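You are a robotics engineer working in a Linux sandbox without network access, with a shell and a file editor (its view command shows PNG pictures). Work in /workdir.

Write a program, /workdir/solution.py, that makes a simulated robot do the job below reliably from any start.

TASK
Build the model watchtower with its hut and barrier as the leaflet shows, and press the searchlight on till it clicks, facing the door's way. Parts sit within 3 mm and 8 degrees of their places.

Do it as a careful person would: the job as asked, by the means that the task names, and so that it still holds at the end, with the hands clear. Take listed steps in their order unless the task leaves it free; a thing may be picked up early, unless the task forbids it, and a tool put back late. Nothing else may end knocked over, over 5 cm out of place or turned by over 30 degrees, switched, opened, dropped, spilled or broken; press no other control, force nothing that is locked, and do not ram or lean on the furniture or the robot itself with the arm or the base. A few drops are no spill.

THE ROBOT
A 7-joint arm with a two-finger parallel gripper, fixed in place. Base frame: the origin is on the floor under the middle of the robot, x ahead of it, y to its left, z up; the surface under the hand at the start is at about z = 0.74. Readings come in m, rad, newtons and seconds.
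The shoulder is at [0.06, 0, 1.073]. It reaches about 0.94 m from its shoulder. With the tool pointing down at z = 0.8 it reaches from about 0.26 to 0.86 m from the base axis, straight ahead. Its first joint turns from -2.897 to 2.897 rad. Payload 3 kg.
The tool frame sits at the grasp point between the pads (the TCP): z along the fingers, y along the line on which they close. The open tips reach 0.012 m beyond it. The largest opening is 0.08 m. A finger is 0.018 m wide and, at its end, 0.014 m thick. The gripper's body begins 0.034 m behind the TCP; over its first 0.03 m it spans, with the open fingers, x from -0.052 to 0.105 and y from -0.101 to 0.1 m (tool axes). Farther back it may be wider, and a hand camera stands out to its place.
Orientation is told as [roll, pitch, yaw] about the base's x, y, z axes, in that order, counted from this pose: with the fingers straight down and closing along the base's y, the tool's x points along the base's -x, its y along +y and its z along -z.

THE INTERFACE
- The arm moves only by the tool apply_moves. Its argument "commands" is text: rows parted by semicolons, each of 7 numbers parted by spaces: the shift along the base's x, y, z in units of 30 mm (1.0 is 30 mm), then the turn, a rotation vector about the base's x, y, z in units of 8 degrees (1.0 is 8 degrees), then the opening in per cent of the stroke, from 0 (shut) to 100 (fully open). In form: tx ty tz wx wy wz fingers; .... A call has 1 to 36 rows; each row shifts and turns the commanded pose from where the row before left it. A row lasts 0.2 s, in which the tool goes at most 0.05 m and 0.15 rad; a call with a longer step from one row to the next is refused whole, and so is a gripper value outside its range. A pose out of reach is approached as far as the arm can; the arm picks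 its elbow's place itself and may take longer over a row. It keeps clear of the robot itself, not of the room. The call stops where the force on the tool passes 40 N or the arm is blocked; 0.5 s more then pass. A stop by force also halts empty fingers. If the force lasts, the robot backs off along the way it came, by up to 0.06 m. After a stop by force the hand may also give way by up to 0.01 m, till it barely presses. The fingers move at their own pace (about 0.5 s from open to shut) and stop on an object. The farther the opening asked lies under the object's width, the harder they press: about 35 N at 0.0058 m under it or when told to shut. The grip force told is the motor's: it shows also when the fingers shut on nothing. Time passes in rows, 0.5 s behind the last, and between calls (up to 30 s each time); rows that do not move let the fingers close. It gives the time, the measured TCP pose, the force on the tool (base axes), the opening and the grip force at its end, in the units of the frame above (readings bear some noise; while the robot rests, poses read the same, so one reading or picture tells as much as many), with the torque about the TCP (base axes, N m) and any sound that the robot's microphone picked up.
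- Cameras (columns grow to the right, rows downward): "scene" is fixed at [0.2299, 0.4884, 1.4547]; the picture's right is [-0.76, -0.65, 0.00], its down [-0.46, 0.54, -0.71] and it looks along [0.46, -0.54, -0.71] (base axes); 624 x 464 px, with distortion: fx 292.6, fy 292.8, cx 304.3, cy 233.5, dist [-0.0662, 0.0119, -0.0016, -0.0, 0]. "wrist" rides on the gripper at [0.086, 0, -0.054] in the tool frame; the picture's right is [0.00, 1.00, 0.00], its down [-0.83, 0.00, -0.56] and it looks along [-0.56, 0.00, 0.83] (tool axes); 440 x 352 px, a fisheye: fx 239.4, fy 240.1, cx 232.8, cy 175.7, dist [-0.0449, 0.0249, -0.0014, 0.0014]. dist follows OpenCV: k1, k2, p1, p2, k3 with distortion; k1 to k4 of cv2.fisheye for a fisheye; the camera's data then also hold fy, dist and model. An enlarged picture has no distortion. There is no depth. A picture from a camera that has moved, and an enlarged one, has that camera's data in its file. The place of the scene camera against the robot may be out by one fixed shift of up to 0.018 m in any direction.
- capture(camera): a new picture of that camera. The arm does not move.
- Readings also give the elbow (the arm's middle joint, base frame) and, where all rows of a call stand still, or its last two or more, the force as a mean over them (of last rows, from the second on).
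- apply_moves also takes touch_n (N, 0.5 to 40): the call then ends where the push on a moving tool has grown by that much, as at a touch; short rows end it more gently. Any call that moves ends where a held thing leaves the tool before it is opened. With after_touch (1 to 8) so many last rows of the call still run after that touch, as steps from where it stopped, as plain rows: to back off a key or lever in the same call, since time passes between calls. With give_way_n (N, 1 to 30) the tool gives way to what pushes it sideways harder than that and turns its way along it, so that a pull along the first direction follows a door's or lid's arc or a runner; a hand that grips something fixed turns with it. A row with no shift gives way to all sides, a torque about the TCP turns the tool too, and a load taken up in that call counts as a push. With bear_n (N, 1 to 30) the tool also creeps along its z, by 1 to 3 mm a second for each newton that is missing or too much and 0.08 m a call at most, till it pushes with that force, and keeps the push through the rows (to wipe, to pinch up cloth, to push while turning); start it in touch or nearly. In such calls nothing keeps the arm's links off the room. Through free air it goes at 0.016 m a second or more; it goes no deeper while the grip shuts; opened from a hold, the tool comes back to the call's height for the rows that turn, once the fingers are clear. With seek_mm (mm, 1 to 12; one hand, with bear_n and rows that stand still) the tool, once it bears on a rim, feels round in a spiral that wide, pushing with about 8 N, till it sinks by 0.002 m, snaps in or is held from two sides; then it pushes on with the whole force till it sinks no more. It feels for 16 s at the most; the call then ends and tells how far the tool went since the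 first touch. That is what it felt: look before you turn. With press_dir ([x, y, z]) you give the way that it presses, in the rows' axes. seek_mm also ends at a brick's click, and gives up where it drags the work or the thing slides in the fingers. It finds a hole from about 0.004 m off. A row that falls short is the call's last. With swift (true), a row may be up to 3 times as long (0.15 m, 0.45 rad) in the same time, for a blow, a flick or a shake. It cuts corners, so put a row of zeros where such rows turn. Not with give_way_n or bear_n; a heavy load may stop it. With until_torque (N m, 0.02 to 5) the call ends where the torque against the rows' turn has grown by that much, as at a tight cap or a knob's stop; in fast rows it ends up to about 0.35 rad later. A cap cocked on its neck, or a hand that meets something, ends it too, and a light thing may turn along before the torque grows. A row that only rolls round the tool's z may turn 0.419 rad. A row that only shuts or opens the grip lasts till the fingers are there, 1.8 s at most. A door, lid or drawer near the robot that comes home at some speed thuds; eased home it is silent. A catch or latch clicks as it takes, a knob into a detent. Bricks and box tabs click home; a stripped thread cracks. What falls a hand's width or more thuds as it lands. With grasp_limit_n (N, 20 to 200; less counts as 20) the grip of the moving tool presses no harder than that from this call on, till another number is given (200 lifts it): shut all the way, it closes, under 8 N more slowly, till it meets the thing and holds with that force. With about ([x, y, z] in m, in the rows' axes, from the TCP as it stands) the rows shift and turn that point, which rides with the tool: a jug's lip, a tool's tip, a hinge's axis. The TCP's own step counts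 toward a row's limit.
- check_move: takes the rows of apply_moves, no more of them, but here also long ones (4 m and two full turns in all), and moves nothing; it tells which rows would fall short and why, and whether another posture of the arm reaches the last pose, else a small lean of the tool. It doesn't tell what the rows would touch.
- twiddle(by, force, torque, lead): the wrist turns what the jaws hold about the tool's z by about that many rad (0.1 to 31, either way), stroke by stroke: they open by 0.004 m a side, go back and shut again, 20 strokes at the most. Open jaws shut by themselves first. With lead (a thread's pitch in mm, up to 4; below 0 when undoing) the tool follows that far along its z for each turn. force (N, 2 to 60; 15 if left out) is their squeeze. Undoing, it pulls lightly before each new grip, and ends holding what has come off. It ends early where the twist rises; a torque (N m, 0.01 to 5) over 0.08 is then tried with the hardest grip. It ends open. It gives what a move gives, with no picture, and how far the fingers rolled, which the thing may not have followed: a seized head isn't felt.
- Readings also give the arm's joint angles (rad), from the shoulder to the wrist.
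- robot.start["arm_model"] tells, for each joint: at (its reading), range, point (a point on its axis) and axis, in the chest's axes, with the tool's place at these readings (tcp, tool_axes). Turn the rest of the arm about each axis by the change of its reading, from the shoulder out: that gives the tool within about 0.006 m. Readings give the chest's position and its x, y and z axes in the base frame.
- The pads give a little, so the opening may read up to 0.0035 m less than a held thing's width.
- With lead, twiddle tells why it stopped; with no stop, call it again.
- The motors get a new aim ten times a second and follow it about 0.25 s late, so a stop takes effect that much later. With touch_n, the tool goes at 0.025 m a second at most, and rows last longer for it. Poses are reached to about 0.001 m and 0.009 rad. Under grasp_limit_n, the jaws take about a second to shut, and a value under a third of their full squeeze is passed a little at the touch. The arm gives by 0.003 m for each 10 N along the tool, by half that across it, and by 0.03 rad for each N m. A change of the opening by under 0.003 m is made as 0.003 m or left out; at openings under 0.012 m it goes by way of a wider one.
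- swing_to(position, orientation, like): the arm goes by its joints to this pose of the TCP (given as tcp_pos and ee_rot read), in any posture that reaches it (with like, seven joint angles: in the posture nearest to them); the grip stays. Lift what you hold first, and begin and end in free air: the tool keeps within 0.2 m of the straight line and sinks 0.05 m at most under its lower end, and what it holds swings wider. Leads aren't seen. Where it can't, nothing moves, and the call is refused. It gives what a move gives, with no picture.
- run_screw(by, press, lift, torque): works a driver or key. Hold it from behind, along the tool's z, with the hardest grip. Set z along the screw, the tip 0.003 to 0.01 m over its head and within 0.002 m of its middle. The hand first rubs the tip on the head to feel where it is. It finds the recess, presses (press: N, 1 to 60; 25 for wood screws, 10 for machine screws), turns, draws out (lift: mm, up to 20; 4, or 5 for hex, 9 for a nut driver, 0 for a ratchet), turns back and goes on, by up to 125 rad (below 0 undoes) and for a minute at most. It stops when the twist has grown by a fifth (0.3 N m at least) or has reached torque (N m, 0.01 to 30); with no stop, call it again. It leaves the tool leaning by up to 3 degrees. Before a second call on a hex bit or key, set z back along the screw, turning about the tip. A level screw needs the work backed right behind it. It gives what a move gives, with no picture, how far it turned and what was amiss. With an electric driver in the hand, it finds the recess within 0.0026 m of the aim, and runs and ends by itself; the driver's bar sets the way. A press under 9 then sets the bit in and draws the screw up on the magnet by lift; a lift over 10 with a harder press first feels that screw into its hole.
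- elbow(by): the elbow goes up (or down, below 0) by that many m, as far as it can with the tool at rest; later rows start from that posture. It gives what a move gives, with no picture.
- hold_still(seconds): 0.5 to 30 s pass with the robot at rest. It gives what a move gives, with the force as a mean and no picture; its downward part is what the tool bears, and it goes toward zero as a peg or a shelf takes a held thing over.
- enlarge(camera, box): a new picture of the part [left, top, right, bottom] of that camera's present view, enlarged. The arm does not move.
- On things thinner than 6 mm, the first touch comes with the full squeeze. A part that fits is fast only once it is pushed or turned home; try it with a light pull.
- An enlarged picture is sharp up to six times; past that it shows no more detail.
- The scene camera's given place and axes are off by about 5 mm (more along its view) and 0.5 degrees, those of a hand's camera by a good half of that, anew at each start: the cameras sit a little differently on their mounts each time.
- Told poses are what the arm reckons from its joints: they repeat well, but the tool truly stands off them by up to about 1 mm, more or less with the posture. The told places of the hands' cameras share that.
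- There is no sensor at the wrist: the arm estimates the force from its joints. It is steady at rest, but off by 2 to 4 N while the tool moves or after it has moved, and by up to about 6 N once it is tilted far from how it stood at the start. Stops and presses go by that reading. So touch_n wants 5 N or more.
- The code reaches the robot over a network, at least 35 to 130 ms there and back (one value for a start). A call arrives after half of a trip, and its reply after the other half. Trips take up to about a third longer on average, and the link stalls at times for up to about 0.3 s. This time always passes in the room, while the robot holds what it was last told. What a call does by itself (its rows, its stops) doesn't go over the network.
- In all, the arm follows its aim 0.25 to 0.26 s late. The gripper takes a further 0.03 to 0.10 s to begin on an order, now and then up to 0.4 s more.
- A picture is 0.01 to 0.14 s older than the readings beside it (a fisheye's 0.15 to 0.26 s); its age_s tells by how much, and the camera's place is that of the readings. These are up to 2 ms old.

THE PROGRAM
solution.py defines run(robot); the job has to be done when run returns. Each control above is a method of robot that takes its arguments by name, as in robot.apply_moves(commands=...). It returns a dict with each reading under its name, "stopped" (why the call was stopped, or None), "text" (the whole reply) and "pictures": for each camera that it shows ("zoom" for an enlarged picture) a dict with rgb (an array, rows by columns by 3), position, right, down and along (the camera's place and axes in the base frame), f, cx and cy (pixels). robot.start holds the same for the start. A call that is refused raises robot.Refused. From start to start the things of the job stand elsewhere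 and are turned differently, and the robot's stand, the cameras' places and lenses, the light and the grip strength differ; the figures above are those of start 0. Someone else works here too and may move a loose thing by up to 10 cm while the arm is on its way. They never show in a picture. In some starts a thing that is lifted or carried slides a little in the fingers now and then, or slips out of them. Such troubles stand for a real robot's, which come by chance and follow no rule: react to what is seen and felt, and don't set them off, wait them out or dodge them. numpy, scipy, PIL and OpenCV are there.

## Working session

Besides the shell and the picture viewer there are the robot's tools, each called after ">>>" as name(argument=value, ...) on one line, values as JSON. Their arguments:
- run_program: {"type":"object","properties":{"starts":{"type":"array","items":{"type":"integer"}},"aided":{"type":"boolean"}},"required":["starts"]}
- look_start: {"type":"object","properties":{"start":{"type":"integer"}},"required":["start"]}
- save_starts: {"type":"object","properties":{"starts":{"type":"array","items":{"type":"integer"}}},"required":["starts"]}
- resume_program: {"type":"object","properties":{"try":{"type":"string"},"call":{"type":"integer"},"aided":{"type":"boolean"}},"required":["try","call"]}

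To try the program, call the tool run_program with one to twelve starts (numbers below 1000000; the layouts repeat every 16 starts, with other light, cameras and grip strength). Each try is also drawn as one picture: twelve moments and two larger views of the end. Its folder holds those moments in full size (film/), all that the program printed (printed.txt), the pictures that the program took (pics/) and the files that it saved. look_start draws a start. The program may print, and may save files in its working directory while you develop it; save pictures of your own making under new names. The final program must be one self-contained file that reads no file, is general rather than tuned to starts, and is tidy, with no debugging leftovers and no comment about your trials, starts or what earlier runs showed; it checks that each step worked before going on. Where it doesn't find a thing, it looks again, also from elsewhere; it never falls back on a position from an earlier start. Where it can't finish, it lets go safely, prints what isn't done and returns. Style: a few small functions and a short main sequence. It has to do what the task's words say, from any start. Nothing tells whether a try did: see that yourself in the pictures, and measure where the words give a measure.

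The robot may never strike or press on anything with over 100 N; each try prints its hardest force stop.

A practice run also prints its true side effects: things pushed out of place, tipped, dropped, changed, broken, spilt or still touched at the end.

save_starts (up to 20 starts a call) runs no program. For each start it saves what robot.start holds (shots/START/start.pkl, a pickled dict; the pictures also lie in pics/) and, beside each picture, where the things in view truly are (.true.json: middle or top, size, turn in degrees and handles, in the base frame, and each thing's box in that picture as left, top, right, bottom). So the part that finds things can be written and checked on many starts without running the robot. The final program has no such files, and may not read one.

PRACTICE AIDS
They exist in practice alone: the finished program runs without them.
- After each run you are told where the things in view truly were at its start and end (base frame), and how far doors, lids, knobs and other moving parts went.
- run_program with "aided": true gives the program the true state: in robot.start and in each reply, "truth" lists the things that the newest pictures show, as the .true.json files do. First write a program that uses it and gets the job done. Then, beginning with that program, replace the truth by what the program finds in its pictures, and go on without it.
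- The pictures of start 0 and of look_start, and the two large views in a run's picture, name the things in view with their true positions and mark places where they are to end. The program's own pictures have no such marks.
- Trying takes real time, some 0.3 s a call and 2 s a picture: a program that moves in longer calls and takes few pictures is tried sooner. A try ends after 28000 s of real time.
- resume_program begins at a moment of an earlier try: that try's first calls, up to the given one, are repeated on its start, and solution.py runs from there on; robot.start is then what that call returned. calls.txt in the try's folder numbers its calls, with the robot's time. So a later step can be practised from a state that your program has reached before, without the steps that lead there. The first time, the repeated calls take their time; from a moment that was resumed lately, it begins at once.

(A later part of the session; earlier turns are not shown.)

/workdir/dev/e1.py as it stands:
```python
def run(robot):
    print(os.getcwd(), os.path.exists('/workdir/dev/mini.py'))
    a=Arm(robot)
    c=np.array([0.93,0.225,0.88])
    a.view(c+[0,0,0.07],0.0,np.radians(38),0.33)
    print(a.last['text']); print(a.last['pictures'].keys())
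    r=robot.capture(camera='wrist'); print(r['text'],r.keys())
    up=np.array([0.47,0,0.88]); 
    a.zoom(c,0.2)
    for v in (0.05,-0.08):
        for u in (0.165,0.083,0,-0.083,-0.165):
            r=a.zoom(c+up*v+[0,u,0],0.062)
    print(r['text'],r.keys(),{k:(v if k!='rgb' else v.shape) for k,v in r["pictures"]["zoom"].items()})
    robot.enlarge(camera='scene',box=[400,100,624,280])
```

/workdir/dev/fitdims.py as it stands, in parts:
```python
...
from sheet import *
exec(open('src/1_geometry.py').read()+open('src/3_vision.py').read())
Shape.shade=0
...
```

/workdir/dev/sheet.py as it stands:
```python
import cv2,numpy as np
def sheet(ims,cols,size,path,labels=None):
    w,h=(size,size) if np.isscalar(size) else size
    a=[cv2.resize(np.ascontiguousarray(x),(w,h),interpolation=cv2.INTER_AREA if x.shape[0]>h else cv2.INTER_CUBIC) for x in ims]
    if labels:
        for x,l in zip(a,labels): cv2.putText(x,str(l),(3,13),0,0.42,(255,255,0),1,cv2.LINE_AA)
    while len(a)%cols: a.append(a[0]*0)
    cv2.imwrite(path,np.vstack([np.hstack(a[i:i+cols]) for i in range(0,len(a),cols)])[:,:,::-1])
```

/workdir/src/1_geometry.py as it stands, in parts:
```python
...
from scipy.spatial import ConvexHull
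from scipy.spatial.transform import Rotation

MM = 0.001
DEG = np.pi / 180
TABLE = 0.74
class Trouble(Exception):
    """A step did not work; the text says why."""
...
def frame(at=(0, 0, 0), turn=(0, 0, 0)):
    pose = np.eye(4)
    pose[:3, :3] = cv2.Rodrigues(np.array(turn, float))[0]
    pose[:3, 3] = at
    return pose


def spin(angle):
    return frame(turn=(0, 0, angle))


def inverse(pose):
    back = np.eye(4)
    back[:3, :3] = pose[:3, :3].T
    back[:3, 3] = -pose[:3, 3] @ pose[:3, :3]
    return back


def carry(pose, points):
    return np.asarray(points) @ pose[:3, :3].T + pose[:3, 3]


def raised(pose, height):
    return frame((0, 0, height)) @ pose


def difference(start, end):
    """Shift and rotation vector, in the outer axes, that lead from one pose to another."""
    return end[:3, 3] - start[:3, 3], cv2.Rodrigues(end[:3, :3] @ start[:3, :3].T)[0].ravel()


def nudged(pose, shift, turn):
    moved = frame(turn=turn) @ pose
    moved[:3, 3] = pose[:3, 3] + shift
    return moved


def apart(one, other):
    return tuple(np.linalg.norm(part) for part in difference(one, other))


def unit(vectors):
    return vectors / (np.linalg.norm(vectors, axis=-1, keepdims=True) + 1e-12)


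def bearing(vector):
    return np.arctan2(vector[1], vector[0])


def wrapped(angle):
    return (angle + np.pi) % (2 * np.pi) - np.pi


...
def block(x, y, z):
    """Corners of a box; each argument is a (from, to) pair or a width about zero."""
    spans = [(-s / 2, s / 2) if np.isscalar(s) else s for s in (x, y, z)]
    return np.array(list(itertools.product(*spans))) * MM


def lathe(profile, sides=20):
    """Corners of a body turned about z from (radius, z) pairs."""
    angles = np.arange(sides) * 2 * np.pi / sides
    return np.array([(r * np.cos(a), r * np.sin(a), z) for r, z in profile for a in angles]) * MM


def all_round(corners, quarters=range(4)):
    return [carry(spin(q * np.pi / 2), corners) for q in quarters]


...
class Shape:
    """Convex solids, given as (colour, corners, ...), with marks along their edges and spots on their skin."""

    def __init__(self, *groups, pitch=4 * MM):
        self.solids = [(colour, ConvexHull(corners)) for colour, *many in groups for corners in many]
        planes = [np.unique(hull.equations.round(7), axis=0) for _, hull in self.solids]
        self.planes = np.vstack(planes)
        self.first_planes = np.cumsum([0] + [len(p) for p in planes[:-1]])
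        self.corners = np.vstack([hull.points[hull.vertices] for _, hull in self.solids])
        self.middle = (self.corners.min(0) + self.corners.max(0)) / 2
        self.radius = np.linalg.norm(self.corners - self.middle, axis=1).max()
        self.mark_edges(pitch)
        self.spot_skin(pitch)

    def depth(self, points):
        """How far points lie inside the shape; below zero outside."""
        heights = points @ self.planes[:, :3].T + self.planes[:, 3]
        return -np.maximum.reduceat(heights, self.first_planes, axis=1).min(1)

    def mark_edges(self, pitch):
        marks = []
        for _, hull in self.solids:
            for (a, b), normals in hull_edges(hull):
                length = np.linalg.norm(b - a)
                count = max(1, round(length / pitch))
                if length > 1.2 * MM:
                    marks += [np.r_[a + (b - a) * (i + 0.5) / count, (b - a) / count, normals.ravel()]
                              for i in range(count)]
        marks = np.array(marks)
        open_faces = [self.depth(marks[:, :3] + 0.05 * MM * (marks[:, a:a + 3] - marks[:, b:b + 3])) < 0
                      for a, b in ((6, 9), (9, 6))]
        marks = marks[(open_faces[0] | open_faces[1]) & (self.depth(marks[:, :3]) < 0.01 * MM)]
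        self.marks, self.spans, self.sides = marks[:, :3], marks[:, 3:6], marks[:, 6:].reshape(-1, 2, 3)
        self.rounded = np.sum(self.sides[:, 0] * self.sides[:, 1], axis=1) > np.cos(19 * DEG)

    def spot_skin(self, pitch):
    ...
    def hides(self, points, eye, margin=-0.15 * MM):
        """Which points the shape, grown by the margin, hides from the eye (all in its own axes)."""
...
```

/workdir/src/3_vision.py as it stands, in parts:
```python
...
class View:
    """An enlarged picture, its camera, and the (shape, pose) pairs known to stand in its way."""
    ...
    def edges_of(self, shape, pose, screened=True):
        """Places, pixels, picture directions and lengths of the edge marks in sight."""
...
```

>>> run_program(starts=[3], aided=true)

```text
start 3: the program ran to its end; ended at 41 s after 42 calls; force stops 0; side effects: none; picture: runs/006_start3/film.png
truly, at the start (base frame, m): tower base middle [0.652, 0.12, 0.755], turned -92.0 degrees; door storey middle [0.727, -0.03, 0.77], turned -70.0 degrees; slit storey middle [0.645, 0.487, 0.763], turned -103.0 degrees; window storey middle [0.777, 0.083, 0.766], turned 44.0 degrees; tower ledge middle [0.613, 0.269, 0.751], turned -36.0 degrees; lookout cabin middle [0.484, 0.136, 0.762], turned -71.0 degrees; railed roof middle [0.613, -0.032, 0.752], turned -26.0 degrees; door stair middle [0.798, 0.192, 0.749], turned 71.0 degrees; sentry hut middle [0.779, 0.283, 0.764], turned -66.0 degrees; pointed roof middle [0.755, -0.134, 0.751], turned -11.0 degrees; striped barrier middle [0.552, -0.186, 0.752], turned 26.0 degrees; searchlight middle [0.573, -0.109, 0.75], turned 45.0 degrees
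truly, at the end (base frame, m): tower base middle [0.652, 0.12, 0.755], turned -92.0 degrees; door storey middle [0.727, -0.03, 0.77], turned -70.0 degrees; slit storey middle [0.645, 0.487, 0.763], turned -103.0 degrees; window storey middle [0.777, 0.083, 0.766], turned 44.0 degrees; tower ledge middle [0.613, 0.269, 0.751], turned -36.0 degrees; lookout cabin middle [0.484, 0.136, 0.762], turned -71.0 degrees; railed roof middle [0.613, -0.032, 0.752], turned -26.0 degrees; door stair middle [0.798, 0.192, 0.749], turned 71.0 degrees; sentry hut middle [0.779, 0.283, 0.764], turned -66.0 degrees; pointed roof middle [0.755, -0.134, 0.751], turned -11.0 degrees; striped barrier middle [0.552, -0.186, 0.752], turned 26.0 degrees; searchlight middle [0.573, -0.109, 0.75], turned 45.0 degrees; leaflet middle [0.929, 0.15, 0.873], turned -90.0 degrees
] [0.599  0.1002 0.951 ] [-1.9, -0.3, -2.2] 19.2
[0, 0.5, 0] (0, 0, 0) 0 -> [-0.1  1.1  0. ] [0. 0. 0.] [0.5989 0.1013 0.951 ] [-0.9, -0.9, -2.8] 20.1
[0, 0.5, 0] (0, 0, 0) 0 -> [ 0.  -0.1  0. ] [0. 0. 0.] [0.5989 0.1012 0.951 ] [-1.0, -0.9, -2.8] 20.9
[0, -0.5, 0] (0, 0, 0) 0 -> [0. 0. 0.] [0. 0. 0.] [0.5989 0.1012 0.951 ] [-1.0, -0.9, -2.8] 21.7
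[0, -0.5, 0] (0, 0, 0) 0 -> [ 0.3 -1.1 -0.1] [0. 0. 0.] [0.5992 0.1001 0.9509] [-0.7, -1.1, -2.1] 22.5
[0, -0.5, 0] (0, 0, 0) 0 -> [0.  0.1 0. ] [0. 0. 0.] [0.5992 0.1002 0.9509] [-0.7, -1.1, -2.1] 23.3
[0, 0, 0] [0, 0, 0.5] 0 -> [0. 0. 0.] [0.   0.   0.46] [0.5992 0.1002 0.9509] [-0.2, -0.7, -1.7] 24.1
[0, 0, 0] [0, 0, 0.5] 0 -> [0. 0. 0.] [0.06 0.   0.57] [0.5992 0.1002 0.9509] [0.5, -1.1, -1.7] 25.0
[0, 0, 0] [0, -0.5, 0] 0 -> [0. 0. 0.] [0. 0. 0.] [0.5992 0.1002 0.9509] [0.5, -1.1, -1.7] 25.8
[0, 0, 0] [0, -0.5, 0] 0 -> [ 0.   0.1 -0.1] [ 0.06 -0.8  -0.06] [0.5992 0.1003 0.9508] [1.6, 0.8, -0.7] 26.6
[0, 0, 0] [0.5, 0, 0] 0 -> [ 0.  -0.4 -0.1] [ 0.63  0.11 -0.11] [0.5992 0.0999 0.9507] [1.1, 0.3, -2.6] 27.4
[0, 0, 0] [0.5, 0, 0] 0 -> [0.  0.3 0.2] [-0.11  0.    0.11] [0.5992 0.1002 0.9509] [1.1, 0.7, -2.8] 28.2
[0, 0, -5] (0, 0, 0) 0 -> [-0.2 -0.3 -5.3] [0. 0. 0.] [0.599  0.0999 0.9456] [0.1, 0.6, -2.5] 29.0
[0, 0, -5] (0, 0, 0) 0 -> [ 0.2  0.5 -4.9] [0. 0. 0.] [0.5992 0.1004 0.9407] [-0.4, 0.1, -0.9] 29.8
[0, 0, -5] (0, 0, 0) 0 -> [-0.1 -0.2 -4.8] [0.11 0.   0.  ] [0.5991 0.1002 0.9359] [0.6, -0.2, -0.9] 30.6
[0, 0, -5] (0, 0, 0) 0 -> [ 0.2 -0.4 -5.3] [-0.11  0.    0.  ] [0.5993 0.0998 0.9306] [-0.6, 0.9, -0.3] 31.4
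[0, 0, -20] (0, 0, 0) 2 -> [ -0.1   0.1 -20.4] [0. 0. 0.] [0.5992 0.0999 0.9102] [1.2, -0.5, -0.2] 32.6
[0, 0, 0] (0, 0, 0) 2 -> [0.  0.  0.1] [0. 0. 0.] [0.5992 0.0999 0.9103] [1.2, -0.5, -0.2] 33.9
[0, 0, 40] (0, 0, 0) 2 -> [ 0.1  0.2 40.3] [0.46 0.   0.06] [0.5993 0.1001 0.9506] [-0.4, -1.3, -1.3] 35.0
[0, 0, 0] (0, 0, 0) 2 -> [-0.1  0.  -0.2] [0. 0. 0.] [0.5992 0.1001 0.9504] [-0.4, -1.3, -1.3] 36.2
[30, 30, 0] (0, 0, 0) 2 -> [29.5 30.  -0.5] [0. 0. 0.] [0.6287 0.1301 0.9499] [-0.7, -0.4, -1.0] 37.5
[0, 0, 0] (0, 0, 0) 2 -> [ 0.  -0.2  0.1] [0. 0. 0.] [0.6287 0.1299 0.95  ] [-0.8, -0.4, -1.0] 38.7
[0, 0, -5] (0, 0, 0) 0 -> [ 0.2 -0.1 -4.2] [0. 0. 0.] [0.6289 0.1298 0.9458] [-1.3, -0.2, -0.3] 39.5
[0, 0, -5] (0, 0, 0) 0 -> [-0.2  0.3 -5.4] [0. 0. 0.] [0.6287 0.1301 0.9404] [0.2, -1.0, 0.1] 40.4
[0, 0, -5] (0, 0, 0) 0 -> [ 0.3  0.1 -4.9] [0. 0. 0.] [0.629  0.1302 0.9355] [-1.4, 0.5, -0.2] 41.2
```

```bash
cd /workdir; head -14 runs/006_start3/printed.txt | cut -c1-330; python3 -c "
import sys; sys.path.insert(0,'dev')
from sheet import *; import glob
f=sorted(glob.glob('runs/006_start3/pics/*.png'))[2:]+sorted(glob.glob('runs/006_start3/film/*.png'))[1:3]; print(f)
sheet([cv2.imread(x)[:,:,::-1] for x in f],3,(440,352),'tmp/a.png')"
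```

```text
0.43 times; it has an f, cx and cy of its own {'position': array([ 0.4494, -0.032 ,  0.9382]), 'right': array([-1.0e+00,  1.0e-04, -4.5e-03]), 'down': array([-0.0044, -0.2408,  0.9706]), 'along': array([-9.000e-04,  9.706e-01,  2.408e-01]), 'f': 102.6, 'cx': 219.8, 'cy': 219.8, 'age_s': 0.204, 'rgb': (440, 440, 3)}
0.90 times; it has an f, cx and cy of its own {'position': array([0.4021, 0.4879, 1.2923]), 'right': array([-0.9855, -0.1698,  0.    ]), 'down': array([-0.1396,  0.8101, -0.5695]), 'along': array([ 0.0967, -0.5612, -0.822 ]), 'f': 248.5, 'cx': 304.3, 'cy': 228.7, 'age_s': 0.025, 'rgb': (458, 624, 3)}
[0.599  0.1004 0.9508]
[0, 0, 0] (0, 0, 0) 0 -> [-0.1 -0.1  0. ] [0.   0.   0.11] [0.5989 0.1003 0.9508] [-2.1, -1.7, -2.1] 10.6
[0, 0, 0] (0, 0, 0) 3 -> [0.  0.1 0. ] [0. 0. 0.] [0.5989 0.1004 0.9508] [-2.1, -1.7, -2.2] 12.0
[0.3, 0, 0] (0, 0, 0) 0 -> [0. 0. 0.] [0. 0. 0.] [0.5989 0.1004 0.9508] [-2.2, -1.7, -2.1] 12.8
[0.3, 0, 0] (0, 0, 0) 0 -> [ 1.1 -0.2 -0.1] [0. 0. 0.] [0.6    0.1002 0.9507] [-2.5, -1.2, -2.4] 13.6
[0.3, 0, 0] (0, 0, 0) 0 -> [0.1 0.  0.2] [0. 0. 0.] [0.6001 0.1002 0.9509] [-2.6, -1.2, -2.3] 14.4
[0.3, 0, 0] (0, 0, 0) 0 -> [0. 0. 0.] [0. 0. 0.] [0.6001 0.1002 0.9509] [-2.5, -1.2, -2.3] 15.2
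[-0.3, 0, 0] (0, 0, 0) 0 -> [0. 0. 0.] [0. 0. 0.] [0.6001 0.1002 0.9509] [-2.5, -1.2, -2.3] 16.0
[-0.3, 0, 0] (0, 0, 0) 0 -> [0. 0. 0.] [0. 0. 0.] [0.6001 0.1002 0.9509] [-2.5, -1.2, -2.3] 16.8
[-0.3, 0, 0] (0, 0, 0) 0 -> [0. 0. 0.] [0. 0. 0.] [0.6001 0.1002 0.9509] [-2.6, -1.2, -2.3] 17.6
[-0.3, 0, 0] (0, 0, 0) 0 -> [-1.1  0.1  0.2] [0. 0. 0.] [0.599  0.1003 0.9511] [-1.9, -0.3, -2.2] 18.4
[0, 0.5, 0] (0, 0, 0) 0 -> [ 0.  -0.1 -0.1] [0. 0. 0.] [0.599  0.1002 0.951 ] [-1.9, -0.3, -2.2] 19.2
['runs/006_start3/pics/002_wrist.png', 'runs/006_start3/pics/003_zoom.png', 'runs/006_start3/pics/006_wrist.png', 'runs/006_start3/pics/007_zoom.png', 'runs/006_start3/film/01_5s.png', 'runs/006_start3/film/02_5s.png']
```

View /workdir/tmp/a.png

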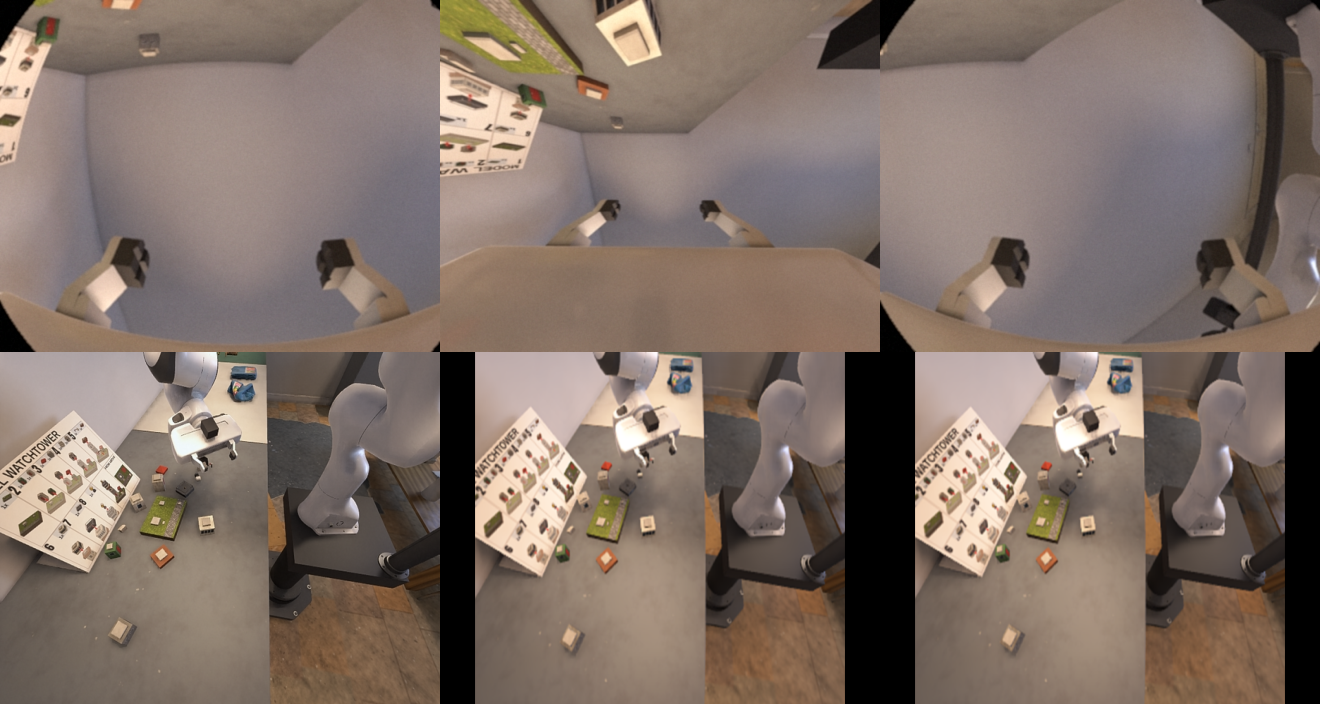

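```bash
cd /workdir; python3 - <<'EOF'
s=open('src/1_geometry.py').read()
s=s.replace('''    def __init__(self, *groups, pitch=4 * MM):
        self.solids''','''    def __init__(self, *groups, pitch=4 * MM, shade=0.0):
        self.shade = shade
        self.solids''')
s=s.replace('''        self.spot_skin(pitch)

''','''        self.spot_skin(pitch)
        self.cloud = np.vstack([self.corners, self.marks, self.spots])

''',1)
s=s.replace("if length > 1.2 * MM:","if length > 0.6 * MM:")
open('src/1_geometry.py','w').write(s)
EOF
cat > src/2_kit.py <<'EOF'


# ---------------------------------------------------------------- the kit, the leaflet and the hand

def peg(width, depth, foot, height, x=0, y=0):
    top = foot + height
    corners = [block(width, depth, (foot, top - 1.5)), block(width - 3, depth - 3, (top - 1.5, top))]
    return np.vstack(corners) + np.array([x, y, 0]) * MM


def pane(width, x, z):
    """A door or window on the front (-y) of a body of this width."""
    return block(x, (-width / 2 - 0.05, -width / 2 + 0.3), z)


def windows(width, spans, z, quarters=range(4)):
    return ("black", *[corners for x in spans for corners in all_round(pane(width, x, z), quarters)])


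def drum(profile):
    return carry(frame((0, 0, 28 * MM), (np.pi / 2, 0, 0)), lathe(profile))


class Part:
    """A part, its seat on the part under it, and the faces by which it can be gripped.

    A grip is (closing axis, its span along that axis, rectangles that the pads may press on), the
    rectangles given along the two other axes. Square parts look the same after a quarter turn.
    """

    def __init__(self, name, shape, under=None, seat=(0, 0, 0), grips=(), square=False, peg_height=8):
        self.name, self.shape, self.under, self.grips, self.square = name, shape, under, grips, square
        self.seat, self.peg_height = frame(np.array(seat) * MM), peg_height * MM

    def alike(self, pose):
        return [pose @ spin(q * np.pi / 2) for q in range(4 if self.square else 1)]

    def off(self, pose, other):
        """Distance and angle between two poses, as far as they can be told apart."""
        return min((apart(pose, same) for same in self.alike(other)), key=lambda gap: gap[1])


def walls(width, height):
    return [(axis, (-width / 2, width / 2), [((-width / 2, width / 2), (0, height))]) for axis in (0, 1)]


def storey(name, width, height, under, seat, colour, *trim, square=True):
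    shape = Shape((colour, block(width, width, (0, height))), ("grey", peg(30, 30, height, 8)), *trim)
    return Part(name, shape, under, seat, walls(width, height), square)


BASE = Part("tower base", Shape(
    ("soil", block(170, 130, (0, 22))), ("grey", block(170, (-58, -28), (21.7, 22.05))),
    ("green", block(170, (-65, -58), (21.7, 22.05)), block(170, (-28, 65), (21.7, 22.05))),
    ("grey", peg(30, 30, 22, 8, -35, 20), peg(18, 18, 22, 7, 48, 28), peg(12, 8, 22, 5, -35, -11),
     peg(11, 11, 22, 7, 63, -43)), pitch=5 * MM))
HUT = Part("sentry hut", Shape(
    ("green", block(34, 34, (0, 42))), ("grey", peg(18, 18, 42, 7)), ("red", pane(34, 16.4, (0, 34))),
    windows(34, [14], (22, 33.7), (1, 2, 3))), BASE, (48, 28, 22), walls(34, 42), peg_height=7)
DOOR = storey("door storey", 44, 52, BASE, (-35, 20, 22), "grey", ("red", pane(44, 18.6, (17.4, 48.2))), square=False)
HUT_ROOF = Part("pointed roof", Shape(("red", np.vstack([block(42, 42, (0, 9)), [0, 0, 22.5 * MM]]))),
                HUT, (0, 0, 42), walls(42, 9), True, 7)
SLIT = storey("slit storey", 44, 38, DOOR, (0, 0, 52), "grey", windows(44, [(-14, -4), (4, 14)], (20, 22.6)))
STAIR = Part("door stair", Shape(
    ("grey", block(24, (-16, -8), (0, 6)), block(24, (-8, 0), (0, 12)), block(24, (0, 8), (0, 18))), pitch=3 * MM),
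    BASE, (-35, -11, 22), [(0, (-12, 12), [((-16, -8), (0, 6)), ((-8, 0), (0, 12)), ((0, 8), (0, 18))]),
                           (1, (-16, 8), [((-12, 12), (0, 6))])], peg_height=5)
WINDOW = storey("window storey", 44, 45, SLIT, (0, 0, 38), "grey", windows(44, [16], (16, 33.6)))
BARRIER = Part("striped barrier", Shape(
    ("grey", block(22, 22, (0, 24)), *[block((x, x + 9), 4, (18, 22)) for x in (-65, -47, -29)]),
    ("red", *[block((x, x + 9), 4, (18, 22)) for x in (-56, -38, -20)]),
    ("black", block((-62, -57.3), 4.8, (0, 18))), pitch=3 * MM), BASE, (63, -43, 22), walls(22, 24), peg_height=7)
LEDGE = storey("tower ledge", 58, 14, WINDOW, (0, 0, 45), "brown")
CABIN = storey("lookout cabin", 54, 36, LEDGE, (0, 0, 14), "grey",
               windows(54, [(x - 4.9, x + 4.9) for x in (-18, -6, 6, 18)], (13.1, 30)))
ROOF = Part("railed roof", Shape(
    ("grey", block(58, 58, (0, 13.3)), *all_round(block(51.8, (24.7, 25.9), (22.3, 23.5))),
     *all_round(block((24.7, 25.9), (24.7, 25.9), (13.3, 22.3)))),
    ("yellow", lathe([(2.5, 13.3), (2.5, 19.5), (1.7, 21)]))), CABIN, (0, 0, 36), walls(58, 13), True)
LAMP = Part("searchlight", Shape(
    ("black", lathe([(10, 0), (10, 8)]), lathe([(4, 8), (4, 20)])),
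    ("grey", drum([(6, -11.2), (10, -7.2), (10, 10), (9, 11)])), ("yellow", drum([(8.9, 10.9), (8.9, 11.1), (3, 11.9)])),
    pitch=2.5 * MM), ROOF, (0, 0, 13.3),
    [(0, (-10, 10), [((-9, 7), (25, 31))]), (1, (-11.8, 11.2), [((-5, 5), (23, 33))])])
STEPS = [HUT, DOOR, HUT_ROOF, SLIT, STAIR, WINDOW, BARRIER, LEDGE, CABIN, ROOF, LAMP]

LEAFLET = Part("leaflet", Shape(("paper", carry(frame(turn=(62 * DEG, 0, 0)), block(420, (0, 297), (0, 2)))),
                                pitch=10 * MM, shade=12 * MM))
SCENE_CAMERA = Part("scene camera", Shape(("black", block(100, 100, (-40, 100))), pitch=20 * MM))

CAMERA = frame((0.086, 0, -0.054))
CAMERA[:3, :3] = unit(np.array([[0, 1, 0], [-0.828, 0, -0.56], [-0.56, 0, 0.828]])).T
PALM = Shape(("grey", np.vstack([block(42, 196, (-42, -34)), block(50, 206, (-60, -42)), block(62, 206, (-112, -90))]),
              block((-52, -25), 36, (-87, -45)), block(64, 230, (-132, -88)), lathe([(62, -170), (62, -110)], 8),
              carry(CAMERA, block(30, 28, (-30, 0))), np.vstack([block((25, 35), 14, (-103, -88)),
                                                                 block((85, 95), 14, (-80, -64))])),
             pitch=20 * MM, shade=2 * MM)
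FINGER = Shape(("grey", block(18, (0, 14), (-8, 12)), np.vstack([block(18, (6, 14), (-8, -7)), block(21, (12, 27), (-26, -24))]),
                block(21, (12, 27), (-36, -24))), shade=1.5 * MM)


def hand(tool, opening):
    """The hand's shapes and poses."""
    return [(PALM, tool)] + [(FINGER, tool @ spin(a) @ frame((0, opening / 2, 0))) for a in (0, np.pi)]
EOF
cat > src/4_arm.py <<'EOF'


# ---------------------------------------------------------------- the arm

DOWN = np.diag([-1.0, 1, -1, 1])
STROKE = 0.08


class Arm:
    """The robot's kinematics, its moves and its newest readings."""

    def __init__(self, robot):
        model, chest = robot.start["arm_model"], np.array(robot.start["chest position"])
        self.robot, self.state = robot, robot.start
        self.rest, self.limits = np.array(model["at"]), np.array(model["range"])
        self.points, self.axes = np.array(model["point"]) + chest, unit(np.array(model["axis"]))
        self.rest_tool = self.aim = self.tool
        self.opening = STROKE

    @property
    def tool(self):
        return frame(self.state["tcp_pos"], Rotation.from_euler("xyz", self.state["ee_rot"]).as_rotvec()) @ DOWN

    @property
    def joints(self):
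        return np.array(self.state["joint angles"])

    @property
    def width(self):
        return self.state["gripper_width"]

    def chain(self, joints):
        """Points and axes of the joints, and the tool's poses, for rows of joint angles."""
        pose, points, axes = np.tile(np.eye(4), (len(joints), 1, 1)), [], []
        for point, axis, angles in zip(self.points, self.axes, (joints - self.rest).T):
            points.append(pose[:, :3, :3] @ point + pose[:, :3, 3])
            axes.append(pose[:, :3, :3] @ axis)
            step = np.tile(np.eye(4), (len(joints), 1, 1))
            step[:, :3, :3] = Rotation.from_rotvec(np.outer(angles, axis)).as_matrix()
            step[:, :3, 3] = point - step[:, :3, :3] @ point
            pose = pose @ step
        return np.stack(points, 1), np.stack(axes, 1), pose @ self.rest_tool

    def postures(self, tools):
        """Joint angles for tool poses, elbow up, and how far (rad) they stay from stops; below 0 is out of reach."""
        tools = np.array(tools)
        joints = np.tile([0, 0.3, 0, 1.8, 0, 1.1, 0], (len(tools), 1))
        joints[:, 0] = bearing((tools[:, :3, 3] - 0.21 * tools[:, :3, 2] - self.points[0]).T)
        joints[:, 6] = joints[:, 0] - bearing(tools[:, :3, 1].T) + np.pi / 2
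        for _ in range(25):
            points, axes, reached = self.chain(joints)
            turn = Rotation.from_matrix(tools[:, :3, :3] @ reached[:, :3, :3].transpose(0, 2, 1)).as_rotvec()
            error = np.c_[tools[:, :3, 3] - reached[:, :3, 3], 0.3 * turn, -0.3 * joints[:, 2]]
            levers = np.dstack([np.cross(axes, reached[:, None, :3, 3] - points), 0.3 * axes, 0 * axes[..., 0]])
            levers[:, 2, 6] = 0.3
            step = np.linalg.solve(levers @ levers.transpose(0, 2, 1) + 2e-4 * np.eye(7), levers @ error[..., None])
            joints += step[..., 0] / np.maximum(1, np.abs(step).max(1) / 0.5)
        middle = self.limits[6].mean()
        joints[:, 6] = middle + wrapped(joints[:, 6] - middle)
        ease = np.minimum(joints - self.limits[:, 0], self.limits[:, 1] - joints)
        ease[:, 3] = np.minimum(ease[:, 3], joints[:, 3] - 0.7)
        ease[:, 5] = np.minimum(ease[:, 5], joints[:, 5] - 0.3)
        return joints, np.where(np.abs(error).max(1) < MM, ease.min(1), -1)

    def link_balls(self, joints):
        """Middles of balls, 0.065 m in radius, that cover the forearm and the wrist."""
        points, axes, _ = (a[0] for a in self.chain(joints[None]))
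        spine = np.vstack([np.linspace(points[3], points[5], 9), np.linspace(points[5], points[6], 4)])
        return np.vstack([spine, spine[4:11] + 0.06 * axes[5], spine[4:11] - 0.06 * axes[5]])

    def follow(self, poses, stride=0.04, **options):
        """Moves through the poses and comes to rest; tells why it stopped short, if it did."""
        rows = []
        for start, end in zip([self.aim, *poses], poses):
            shift, turn = difference(start, end)
            count = int(max(np.linalg.norm(shift) / stride, np.linalg.norm(turn) / 0.13)) + 1
            rows += [np.r_[shift / 0.03, turn / (8 * DEG)] / count] * count
        rows.append(np.zeros(6))
        for first in range(0, len(rows), 36):
            text = ";".join(" ".join(f"{v:.4f}" for v in (*row, 100 * self.opening / STROKE))
                            for row in rows[first:first + 36])
            self.state = self.robot.apply_moves(commands=text, **options)
            if self.state["stopped"]:
                self.aim = self.tool
                return self.state["stopped"]
        shift, turn = difference(poses[-1] if poses else self.aim, self.tool)
        if np.linalg.norm(shift) > 4 * MM or np.linalg.norm(turn) > 2 * DEG:
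            self.aim = self.tool
            return "fell short"
        if poses:
            self.aim = nudged(poses[-1], shift / 4, turn / 4)
        return None

    def set_fingers(self, opening):
        self.opening = float(np.clip(opening, 0, STROKE))
        self.follow([])

    def picture(self, point, radius):
        """An enlarged wrist picture of the ball about this point."""
        lens = self.robot.start["pictures"]["wrist"]
        local = carry(inverse(self.tool @ CAMERA), point)
        slant = np.arctan2(np.linalg.norm(local[:2]), local[2])
        size = np.array(lens["rgb"].shape[1::-1])
        half = np.clip(lens["f"] * np.arctan(radius / np.linalg.norm(local)), 36, 140)
        middle = np.clip(unit(local[:2]) * slant * lens["f"] + [lens["cx"], lens["cy"]], half, size - half)
        box = [int(v) for v in (*(middle - half), *(middle + half))]
        return self.robot.enlarge(camera="wrist", box=box)["pictures"]["zoom"]
EOF
cat > src/5_bench.py <<'EOF'


# ---------------------------------------------------------------- the bench: where things are, and ways round them

class Bench:
    """What is known of the scene, with moves and looks that respect it."""

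    def __init__(self, robot):
        self.arm = Arm(robot)
        self.poses = {SCENE_CAMERA: frame(robot.start["pictures"]["scene"]["position"])}
        self.built = []
        self.held, self.grasp = None, None
        self.mount = np.eye(4)
        self.floor = 1.05

    def cloud(self, without=()):
        """Points on all known things, each with the extra room to be left round it."""
        extra = {LEAFLET: 8 * MM, SCENE_CAMERA: 20 * MM}
        return np.vstack([np.c_[carry(pose, part.shape.cloud), np.full(len(part.shape.cloud), extra.get(part, 0))]
                          for part, pose in self.poses.items() if part not in without])

    def slack(self, tool, opening, cloud, joints=None, load=None):
        """Room (m) left round the hand, a (shape, pose) load and, given its joints, the arm, beyond what they need."""
        least = 0.05
        for shape, pose in hand(tool, opening) + ([load] if load else []):
            need = 4 * MM if shape is PALM else 1.5 * MM
            near = cloud[np.sum((cloud[:, :3] - carry(pose, shape.middle)) ** 2, axis=1) < (shape.radius + 0.05) ** 2]
            lowest = carry(pose, shape.corners)[:, 2].min()
            near = near[near[:, 2] > lowest - 0.05]
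            gaps = -shape.depth(carry(inverse(pose), near[:, :3])) - near[:, 3] if len(near) else [1]
            least = min(least, np.min(gaps) - need, lowest - TABLE - need)
        if joints is not None:
            balls = self.arm.link_balls(joints)
            high = cloud[cloud[:, 2] > balls[:, 2].min() - 0.12]
            if len(high):
                least = min(least, (cdist(balls, high[:, :3]) - high[:, 3]).min() - 0.075)
        return least

    def way_slack(self, poses, cloud):
        """The least room along a row of tool poses, with what the hand holds."""
        joints, ease = self.arm.postures(poses)
        opening = self.arm.width if self.held else max(self.arm.width, self.arm.opening)
        loads = [self.held and (self.held.shape, pose @ inverse(self.grasp)) for pose in poses]
        rooms = [self.slack(pose, opening, cloud, q, load) for pose, q, load in zip(poses, joints, loads)]
        return np.where(ease > -0.15, rooms, -1)

    def way_to(self, goal):
        """Tool poses to the goal: the joints' straight line, lifted as little as keeps it clear."""
        start, cloud = self.arm.aim, self.cloud()
        begin, end = self.arm.joints, self.arm.postures([goal])[0][0]
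        count = int(max(np.abs(end - begin).max() / 0.11, apart(start, goal)[0] / 0.02)) + 2
        line = self.arm.chain(np.linspace(begin, end, count))[2]
        shares = np.linspace(0, 1, count)[:, None]
        first, last = (np.concatenate(difference(a, b)) for a, b in ((line[0], start), (line[-1], goal)))
        line = [nudged(pose, fix[:3], fix[3:]) for pose, fix in zip(line, first * (1 - shares) + last * shares)]
        low = max(min(start[2, 3], goal[2, 3]), self.floor)
        for height in np.arange(low, max(low + 0.01, 1.2), 0.04):
            over = [raised(pose, max(0, height - pose[2, 3])) for pose in line]
            up, down = straight(start, over[0]), straight(over[-1], goal)
            rooms = self.way_slack(up + over + down, cloud)
            middle = rooms[len(up):len(up) + count]
            if rooms.min() > min(rooms[0] - MM, 0) and middle.min() > min(0.015, middle[0] - MM, middle[-1] - MM):
                return [over[0]] * (len(up) > 2) + over[1:] + [goal] * (len(down) > 2 or count < 2)
        return None

    def travel(self, goal):
        way = self.way_to(goal)
        if way is None:
            raise Trouble("no clear way for the arm")
        self.move(way[:-1] + [goal])

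    def move(self, poses, **options):
        stopped = self.arm.follow(poses, **options)
        if stopped:
            raise Trouble(f"the arm stopped: {stopped}")

    def snap(self, point, radius, without=()):
        """A view of the ball about a point from where the hand is."""
        tool, eye = self.arm.tool, (self.arm.tool @ CAMERA)[:3, 3]
        screens = hand(tool, self.arm.width)
        if self.held and self.held not in without:
            screens.append((self.held.shape, tool @ inverse(self.grasp)))
        for part, pose in self.poses.items():
            toward, ray = carry(pose, part.shape.middle) - eye, unit(point - eye)
            if part not in without and np.linalg.norm(np.cross(toward, ray)) < part.shape.radius + 1.5 * radius:
                screens.append((part.shape, pose))
        return View(self.arm.picture(point, radius), self.mount, screens)

    def viewpoints(self, point, side, distance, slant, without):
        """Reachable, clear tool poses that see the point, the ones nearest to the wish first."""
        lead = (18 if self.held else 6) * DEG
        sight = carry(CAMERA, [0, -np.sin(lead), np.cos(lead)]) - CAMERA[:3, 3]
        wishes = sorted(itertools.product(np.arange(-180, 180, 20), (0, -12, 12, 24), (1, 1.25, 1.6)),
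                        key=lambda w: abs(w[0]) / 30 + abs(w[1]) / 15 + 4 * (w[2] - 1))
        tools = []
        for turn, more, farther in wishes:
            tool = spin(side + turn * DEG) @ frame(turn=(0, 34 * DEG - lead - slant - more * DEG, 0)) @ DOWN
            tools.append(frame(point - carry(tool, CAMERA[:3, 3] + sight * distance * farther)) @ tool)
        cloud, (joints, ease) = self.cloud(), self.arm.postures(tools)
        probes = point + 12 * MM * np.vstack([np.eye(3), -np.eye(3)[:2]])
        for tool, q in itertools.compress(zip(tools, joints), ease > 0.05):
            eye, load = (tool @ CAMERA)[:3, 3], self.held and (self.held.shape, tool @ inverse(self.grasp))
            hidden = any(part.shape.hides(carry(inverse(pose), probes), carry(inverse(pose), eye)).any()
                         for part, pose in self.poses.items() if part not in without)
            if tool[2, 3] > self.floor and not hidden and self.slack(tool, STROKE, cloud, q, load) > 0.015:
                yield tool

    def look(self, point, radius, side=None, distance=0.22, slant=40 * DEG, without=()):
        """Goes to see the point, looking toward the bearing side if that can be done; None if nothing can."""
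        side = bearing(point) if side is None else side
        for tool in itertools.islice(self.viewpoints(point, side, distance, slant, without), 5):
            way = self.way_to(tool)
            if way:
                self.move(way)
                return self.snap(point, radius, without)
        return None


def straight(start, end, step=0.015):
    shift, turn = difference(start, end)
    count = int(np.ceil(np.linalg.norm(shift) / step - 0.1)) + 1
    return [nudged(start, shift * share, turn * share) for share in np.linspace(0, 1, count)]
EOF
sed -i 's/^from scipy.spatial.transform import Rotation/from scipy.spatial.distance import cdist\nfrom scipy.spatial.transform import Rotation/' src/1_geometry.py
python3 - <<'EOF'
s=open('/workdir/src/5_bench.py').read()
s=s.replace("return [over[0]] * (len(up) > 2) + over[1:] + [goal] * (len(down) > 2 or count < 2)","return over[:len(up) > 1] + over[1:] + down[1:][-1:]")
s=s.replace("self.move(way[:-1] + [goal])","self.move(way)")
open('/workdir/src/5_bench.py','w').write(s)
EOF
cat > dev/lib.py <<'EOF'
import glob,sys,os,pickle,json,time
sys.path.insert(0,'/workdir/dev')
from sheet import sheet
for _f in sorted(glob.glob('/workdir/src/*.py')): exec(compile(open(_f).read(),_f,'exec'))
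ALL={p.name:p for p in [BASE,LEAFLET]+STEPS}
def true_pose(t):
    p=ALL[t['name']]
    if p is LEAFLET: return frame(t['centre'][:2]+[TABLE])@spin(t['yaw']*DEG)@frame((0,-p.shape.middle[1],0))
    if t['tilt']>30: return frame(t['centre'])@spin(t['yaw']*DEG)@frame(turn=(0,-np.pi/2,0))@frame(-p.shape.middle)
    return frame(t['centre'][:2]+[TABLE if t['foot_top_z'][0]<0.742 else t['foot_top_z'][0]])@spin(t['yaw']*DEG)@frame(-p.shape.middle*[1,1,0])
def truth_of(i):
    T={}
    for c in ['scene','wrist']:
        for t in json.load(open(f'/workdir/shots/{i%16}/pics/000_{c}.true.json'))['things']: T[t['name']]=t
    return T
def draw(v,items,k=1,col=(0,255,255)):
    im=cv2.resize(v.rgb.astype(np.uint8),None,fx=k,fy=k,interpolation=cv2.INTER_CUBIC)
    for sh,pose in items:
        _,px,al,ln=v.edges_of(sh,pose,screened=sh not in (PALM,FINGER))
        for p,a,l in zip(px,al,ln):
            if np.abs(p).max()<5000 and l<500: cv2.line(im,tuple((((p-a*l*.2+.5)*k-.5)*16).astype(int)),tuple((((p+a*l*.2+.5)*k-.5)*16).astype(int)),col,1,cv2.LINE_AA,4)
    return im
EOF
cat > dev/v2.py <<'EOF'
import time; t=time.time()
from lib import *
print(time.time()-t,{p.name:(len(p.shape.marks),len(p.shape.spots),len(p.shape.planes)) for p in ALL.values()})
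L=pickle.load(open('runs/005_start12/log.pkl','rb'))
H=[e for e in L if e['tag'].startswith('hand')]
ims=[]
for e in [H[0],H[2],H[6]]+[e for e in L if e['tag'].startswith('fing')]:
    tool=frame(e['tcp']); tool[:3,:3]=e['R']; op=0.08 if '100' in e['tag'] else 0.0245
    v=View(e['pic'])
    if e['cam']=='scene':
        v.pose=frame((0.0085,0,0))@frame(e['R']@[0,0,-0.0075])@v.pose
    ims.append(draw(v,hand(tool,op)))
sheet(ims,3,(520,400),'tmp/a.png')
class R: start=pickle.load(open('shots/0/start.pkl','rb'))
a=Arm(R)
tool=frame([0.7173, 0.2249, 1.0618],Rotation.from_euler('xyz',[0.003,-0.662,-0.007]).as_rotvec())@DOWN
t=time.time(); print(a.postures([tool,a.tool]+[frame((x,0,.8))@DOWN for x in (.26,.3,.8,.82,.84,.85,.86)]),time.time()-t)
for i in range(16): print(i,truth_of(i).get('leaflet'))
EOF
python3 dev/v2.py
```

```text
0.5657994747161865 {'tower base': (766, 2444, 64), 'leaflet': (292, 2531, 6), 'sentry hut': (230, 534, 40), 'door storey': (270, 878, 22), 'pointed roof': (120, 343, 9), 'slit storey': (284, 744, 64), 'door stair': (180, 297, 18), 'window storey': (300, 800, 40), 'striped barrier': (248, 529, 48), 'tower ledge': (232, 697, 16), 'lookout cabin': (444, 969, 112), 'railed roof': (528, 764, 96), 'searchlight': (558, 518, 148)}
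(array([[ 3.16567584e-01,  2.41284651e-01, -6.54789691e-19,
         1.98989289e+00, -6.31258516e-01,  3.33564196e-01,
         8.63012763e-01],
       [ 3.24391847e-01, -3.75769117e-01,  3.34723379e-21,
         2.53997984e+00, -2.14895294e-05,  9.78779834e-01,
         3.26573414e-01],
       [ 3.51818521e-03, -9.55619109e-02,  2.30877132e-11,
         3.29621339e+00,  7.41386180e-03, -5.97483557e-02,
        -3.70753699e-03],
       [ 4.73437578e-03, -3.50246166e-02,  1.30745748e-05,
         3.18238575e+00,  1.32210524e-02, -6.46475392e-03,
        -8.29831929e-03],
       [-4.13298802e-05,  9.46047015e-01,  2.05143203e-20,
         1.32310787e+00, -6.21449738e-04,  8.71748425e-01,
         5.43151000e-04],
       [-3.80710561e-05,  1.02416750e+00, -6.33528855e-20,
         1.17667163e+00, -5.92924964e-04,  9.40064175e-01,
         4.98745373e-04],
       [-3.47229089e-05,  1.12258675e+00,  1.33075583e-19,
         9.92858068e-01, -5.64710815e-04,  1.02545847e+00,
         4.48835565e-04],
       [-3.27797084e-05,  1.18771585e+00,  1.27727750e-19,
         8.71686963e-01, -5.49922774e-04,  1.08150047e+00,
         4.18779529e-04],
       [-3.00901513e-05,  1.28363589e+00, -1.45915217e-19,
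         6.94006928e-01, -5.32805032e-04,  1.16326046e+00,
         3.77970519e-04]]), array([ 0.0335642 ,  0.49689016, -0.35974836, -0.30646475,  0.57174843,
        0.47667163,  0.29285807,  0.17168696, -0.00599307])) 0.00882577896118164
0 None
1 None
2 None
3 None
4 None
5 None
6 None
7 None
8 None
9 None
10 None
11 None
12 None
13 None
14 None
15 None
```

View /workdir/tmp/a.png

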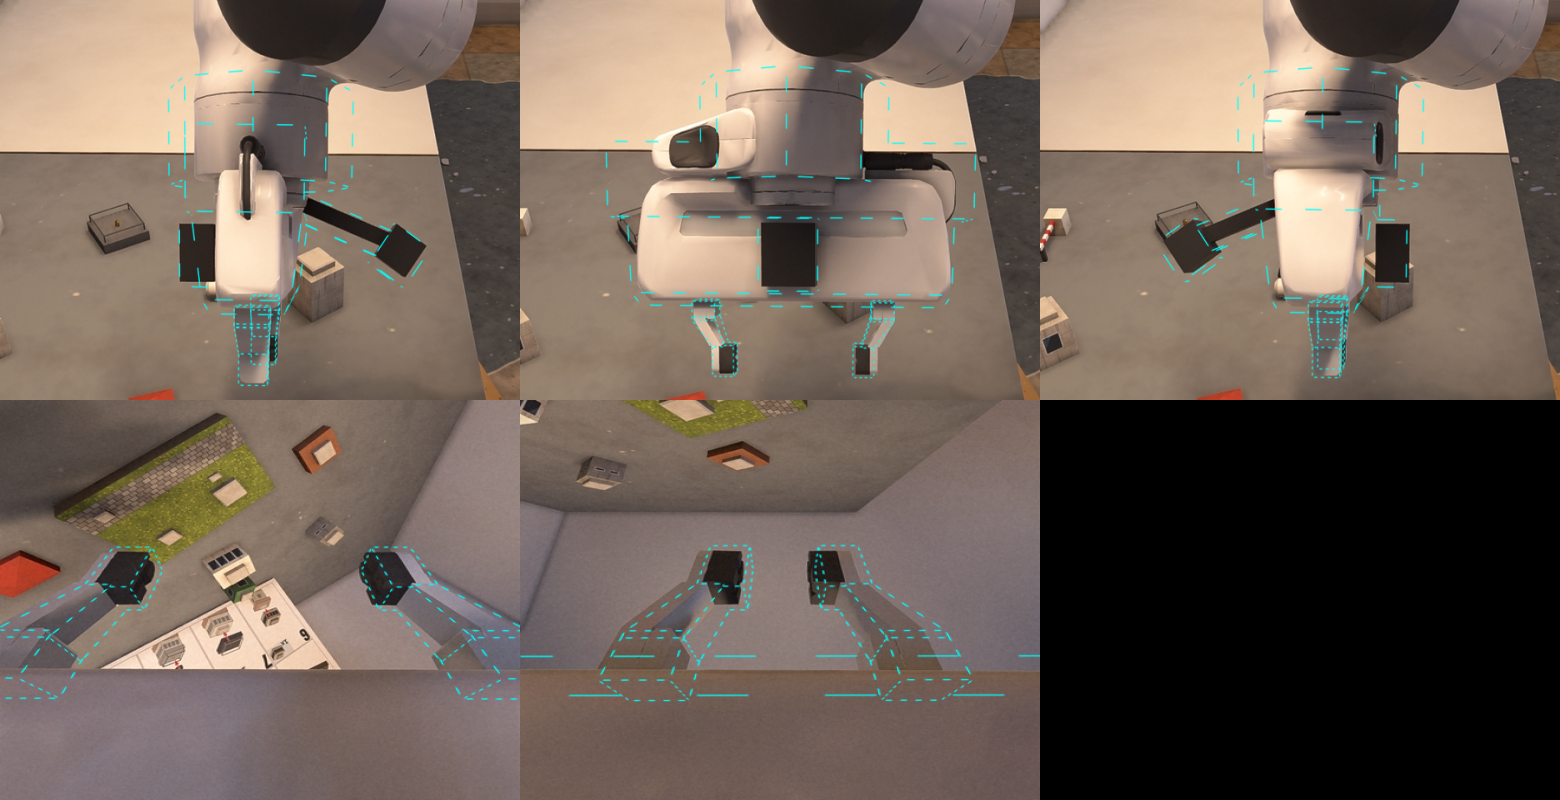

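```bash
cd /workdir; sed -i 's/carry(CAMERA, block(30, 28, (-30, 0)))/carry(CAMERA, block(30, 28, (-31, -3)))/' src/2_kit.py
sed -i 's/joints\[:, 5\] - 0.3)/joints[:, 5] - 0.15)/' src/4_arm.py
cat > dev/e5.py <<'EOF'
import sys; sys.path.insert(0,'/workdir/dev')
from lib import *
def run(robot):
    b=Bench(robot); log=[]; T={t['name']:t for t in robot.start['truth']}
    en=robot.enlarge; last={}
    class W:
        start=robot.start; apply_moves=robot.apply_moves
        @staticmethod
        def enlarge(**k):
            r=en(**k); last['r']=r; T.update({t['name']:t for t in r['truth']}); return r
    b.arm.robot=W
    def keep(tag,v,point):
        if v is None: print('no view',tag); return
        log.append(dict(tag=tag,pic=last['r']['pictures']['zoom'],tool=b.arm.tool,point=point,truth=last['r']['truth']))
    c=np.array(T['tower base']['centre']); be=bearing(c)
    keep('find',b.look(c,0.17,distance=0.42,slant=25*DEG),c)
    p=np.array([0.9*np.cos(be),0.9*np.sin(be),0.87])
    keep('leaflet',b.look(p,0.45,distance=0.6,slant=60*DEG),p)
    if 'leaflet' in T: b.poses[LEAFLET]=true_pose(T['leaflet']); b.floor=0.86
    else: print('no leaflet')
    for s,sl in ((-90,45),(-20,55),(0,15),(90,45),(170,30)):
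        keep('calib',b.look(c,0.1,side=be+s*DEG,distance=0.28,slant=sl*DEG),c)
    for r in (0.48,0.78):
        for a in (-0.3,0,0.3):
            p=np.array([r*np.cos(be+a/r),r*np.sin(be+a/r),0.75])
            keep('tile',b.look(p,0.21,distance=0.4,slant=18*DEG),p)
    names=sorted([n for n in T if n not in('leaflet','tower base')],key=lambda n:bearing(T[n]['centre']))
    rng=np.random.default_rng(int(c[0]*1000))
    for k,s in enumerate((-50,60)):
        for n in names[::1 if k else -1]:
            p=np.array(T[n]['centre'][:2]+[0.76])+np.r_[rng.uniform(-.015,.015,2),0]
            keep(n,b.look(p,0.06,side=bearing(p)+s*DEG,distance=0.28),p)
    pickle.dump(dict(log=log,truth=T,start=robot.start),open('log.pkl','wb'))
EOF
cp dev/e5.py solution.py
```

```text
(no output)
```

>>> run_program(starts=[17,20], aided=true)

```text
start 17: the program ran to its end; ended at 129 s after 71 calls; force stops 0; side effects: none; picture: runs/007_start17/film.png
truly, at the start (base frame, m): tower base middle [0.6, -0.221, 0.755], turned 97.0 degrees; door storey middle [0.598, -0.484, 0.77], turned -69.0 degrees; slit storey middle [0.615, 0.026, 0.763], turned -62.0 degrees; window storey middle [0.396, -0.476, 0.766], turned 55.0 degrees; tower ledge middle [0.773, -0.295, 0.751], turned -127.0 degrees; lookout cabin middle [0.814, 0.006, 0.762], turned -55.0 degrees; railed roof middle [0.356, -0.264, 0.752], turned 141.0 degrees; door stair middle [0.639, -0.387, 0.749], turned -2.0 degrees; sentry hut middle [0.945, -0.072, 0.764], turned 104.0 degrees; pointed roof middle [0.512, -0.342, 0.751], turned -156.0 degrees; striped barrier middle [0.431, -0.382, 0.752], turned -42.0 degrees; searchlight middle [0.433, -0.624, 0.75], turned -7.0 degrees
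truly, at the end (base frame, m): tower base middle [0.6, -0.221, 0.755], turned 97.0 degrees; door storey middle [0.598, -0.484, 0.77], turned -69.0 degrees; slit storey middle [0.615, 0.026, 0.763], turned -62.0 degrees; window storey middle [0.396, -0.476, 0.766], turned 55.0 degrees; tower ledge middle [0.773, -0.295, 0.751], turned -127.0 degrees; lookout cabin middle [0.814, 0.006, 0.762], turned -55.0 degrees; railed roof middle [0.356, -0.264, 0.752], turned 141.0 degrees; door stair middle [0.639, -0.387, 0.749], turned -2.0 degrees; sentry hut middle [0.945, -0.072, 0.764], turned 104.0 degrees; pointed roof middle [0.512, -0.342, 0.751], turned -156.0 degrees; striped barrier middle [0.431, -0.382, 0.752], turned -42.0 degrees; searchlight middle [0.433, -0.624, 0.75], turned -7.0 degrees
no leaflet

start 20: the program ran to its end; ended at 117 s after 71 calls; force stops 0; side effects: none; picture: runs/007_start20/film.png
truly, at the start (base frame, m): tower base middle [0.308, 0.567, 0.755], turned -44.0 degrees; door storey middle [0.433, 0.36, 0.77], turned 74.0 degrees; slit storey middle [0.019, 0.696, 0.763], turned 137.0 degrees; window storey middle [0.592, 0.432, 0.766], turned 139.0 degrees; tower ledge middle [0.264, 0.844, 0.751], turned 122.0 degrees; lookout cabin middle [0.143, 0.615, 0.762], turned -93.0 degrees; railed roof middle [0.474, 0.584, 0.752], turned 97.0 degrees; door stair middle [0.046, 0.803, 0.749], turned 76.0 degrees; sentry hut middle [0.354, 0.765, 0.764], turned 139.0 degrees; pointed roof middle [0.393, 0.645, 0.751], turned -136.0 degrees; striped barrier middle [0.545, 0.537, 0.752], turned 37.0 degrees; searchlight middle [0.496, 0.439, 0.75], turned -151.0 degrees
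truly, at the end (base frame, m): tower base middle [0.308, 0.567, 0.755], turned -44.0 degrees; door storey middle [0.433, 0.36, 0.77], turned 74.0 degrees; slit storey middle [0.019, 0.696, 0.763], turned 137.0 degrees; window storey middle [0.592, 0.432, 0.766], turned 139.0 degrees; tower ledge middle [0.264, 0.844, 0.751], turned 122.0 degrees; lookout cabin middle [0.143, 0.615, 0.762], turned -93.0 degrees; railed roof middle [0.474, 0.584, 0.752], turned 97.0 degrees; door stair middle [0.046, 0.803, 0.749], turned 76.0 degrees; sentry hut middle [0.354, 0.765, 0.764], turned 139.0 degrees; pointed roof middle [0.393, 0.645, 0.751], turned -136.0 degrees; striped barrier middle [0.545, 0.537, 0.752], turned 37.0 degrees; searchlight middle [0.496, 0.439, 0.75], turned -151.0 degrees
no leaflet
```

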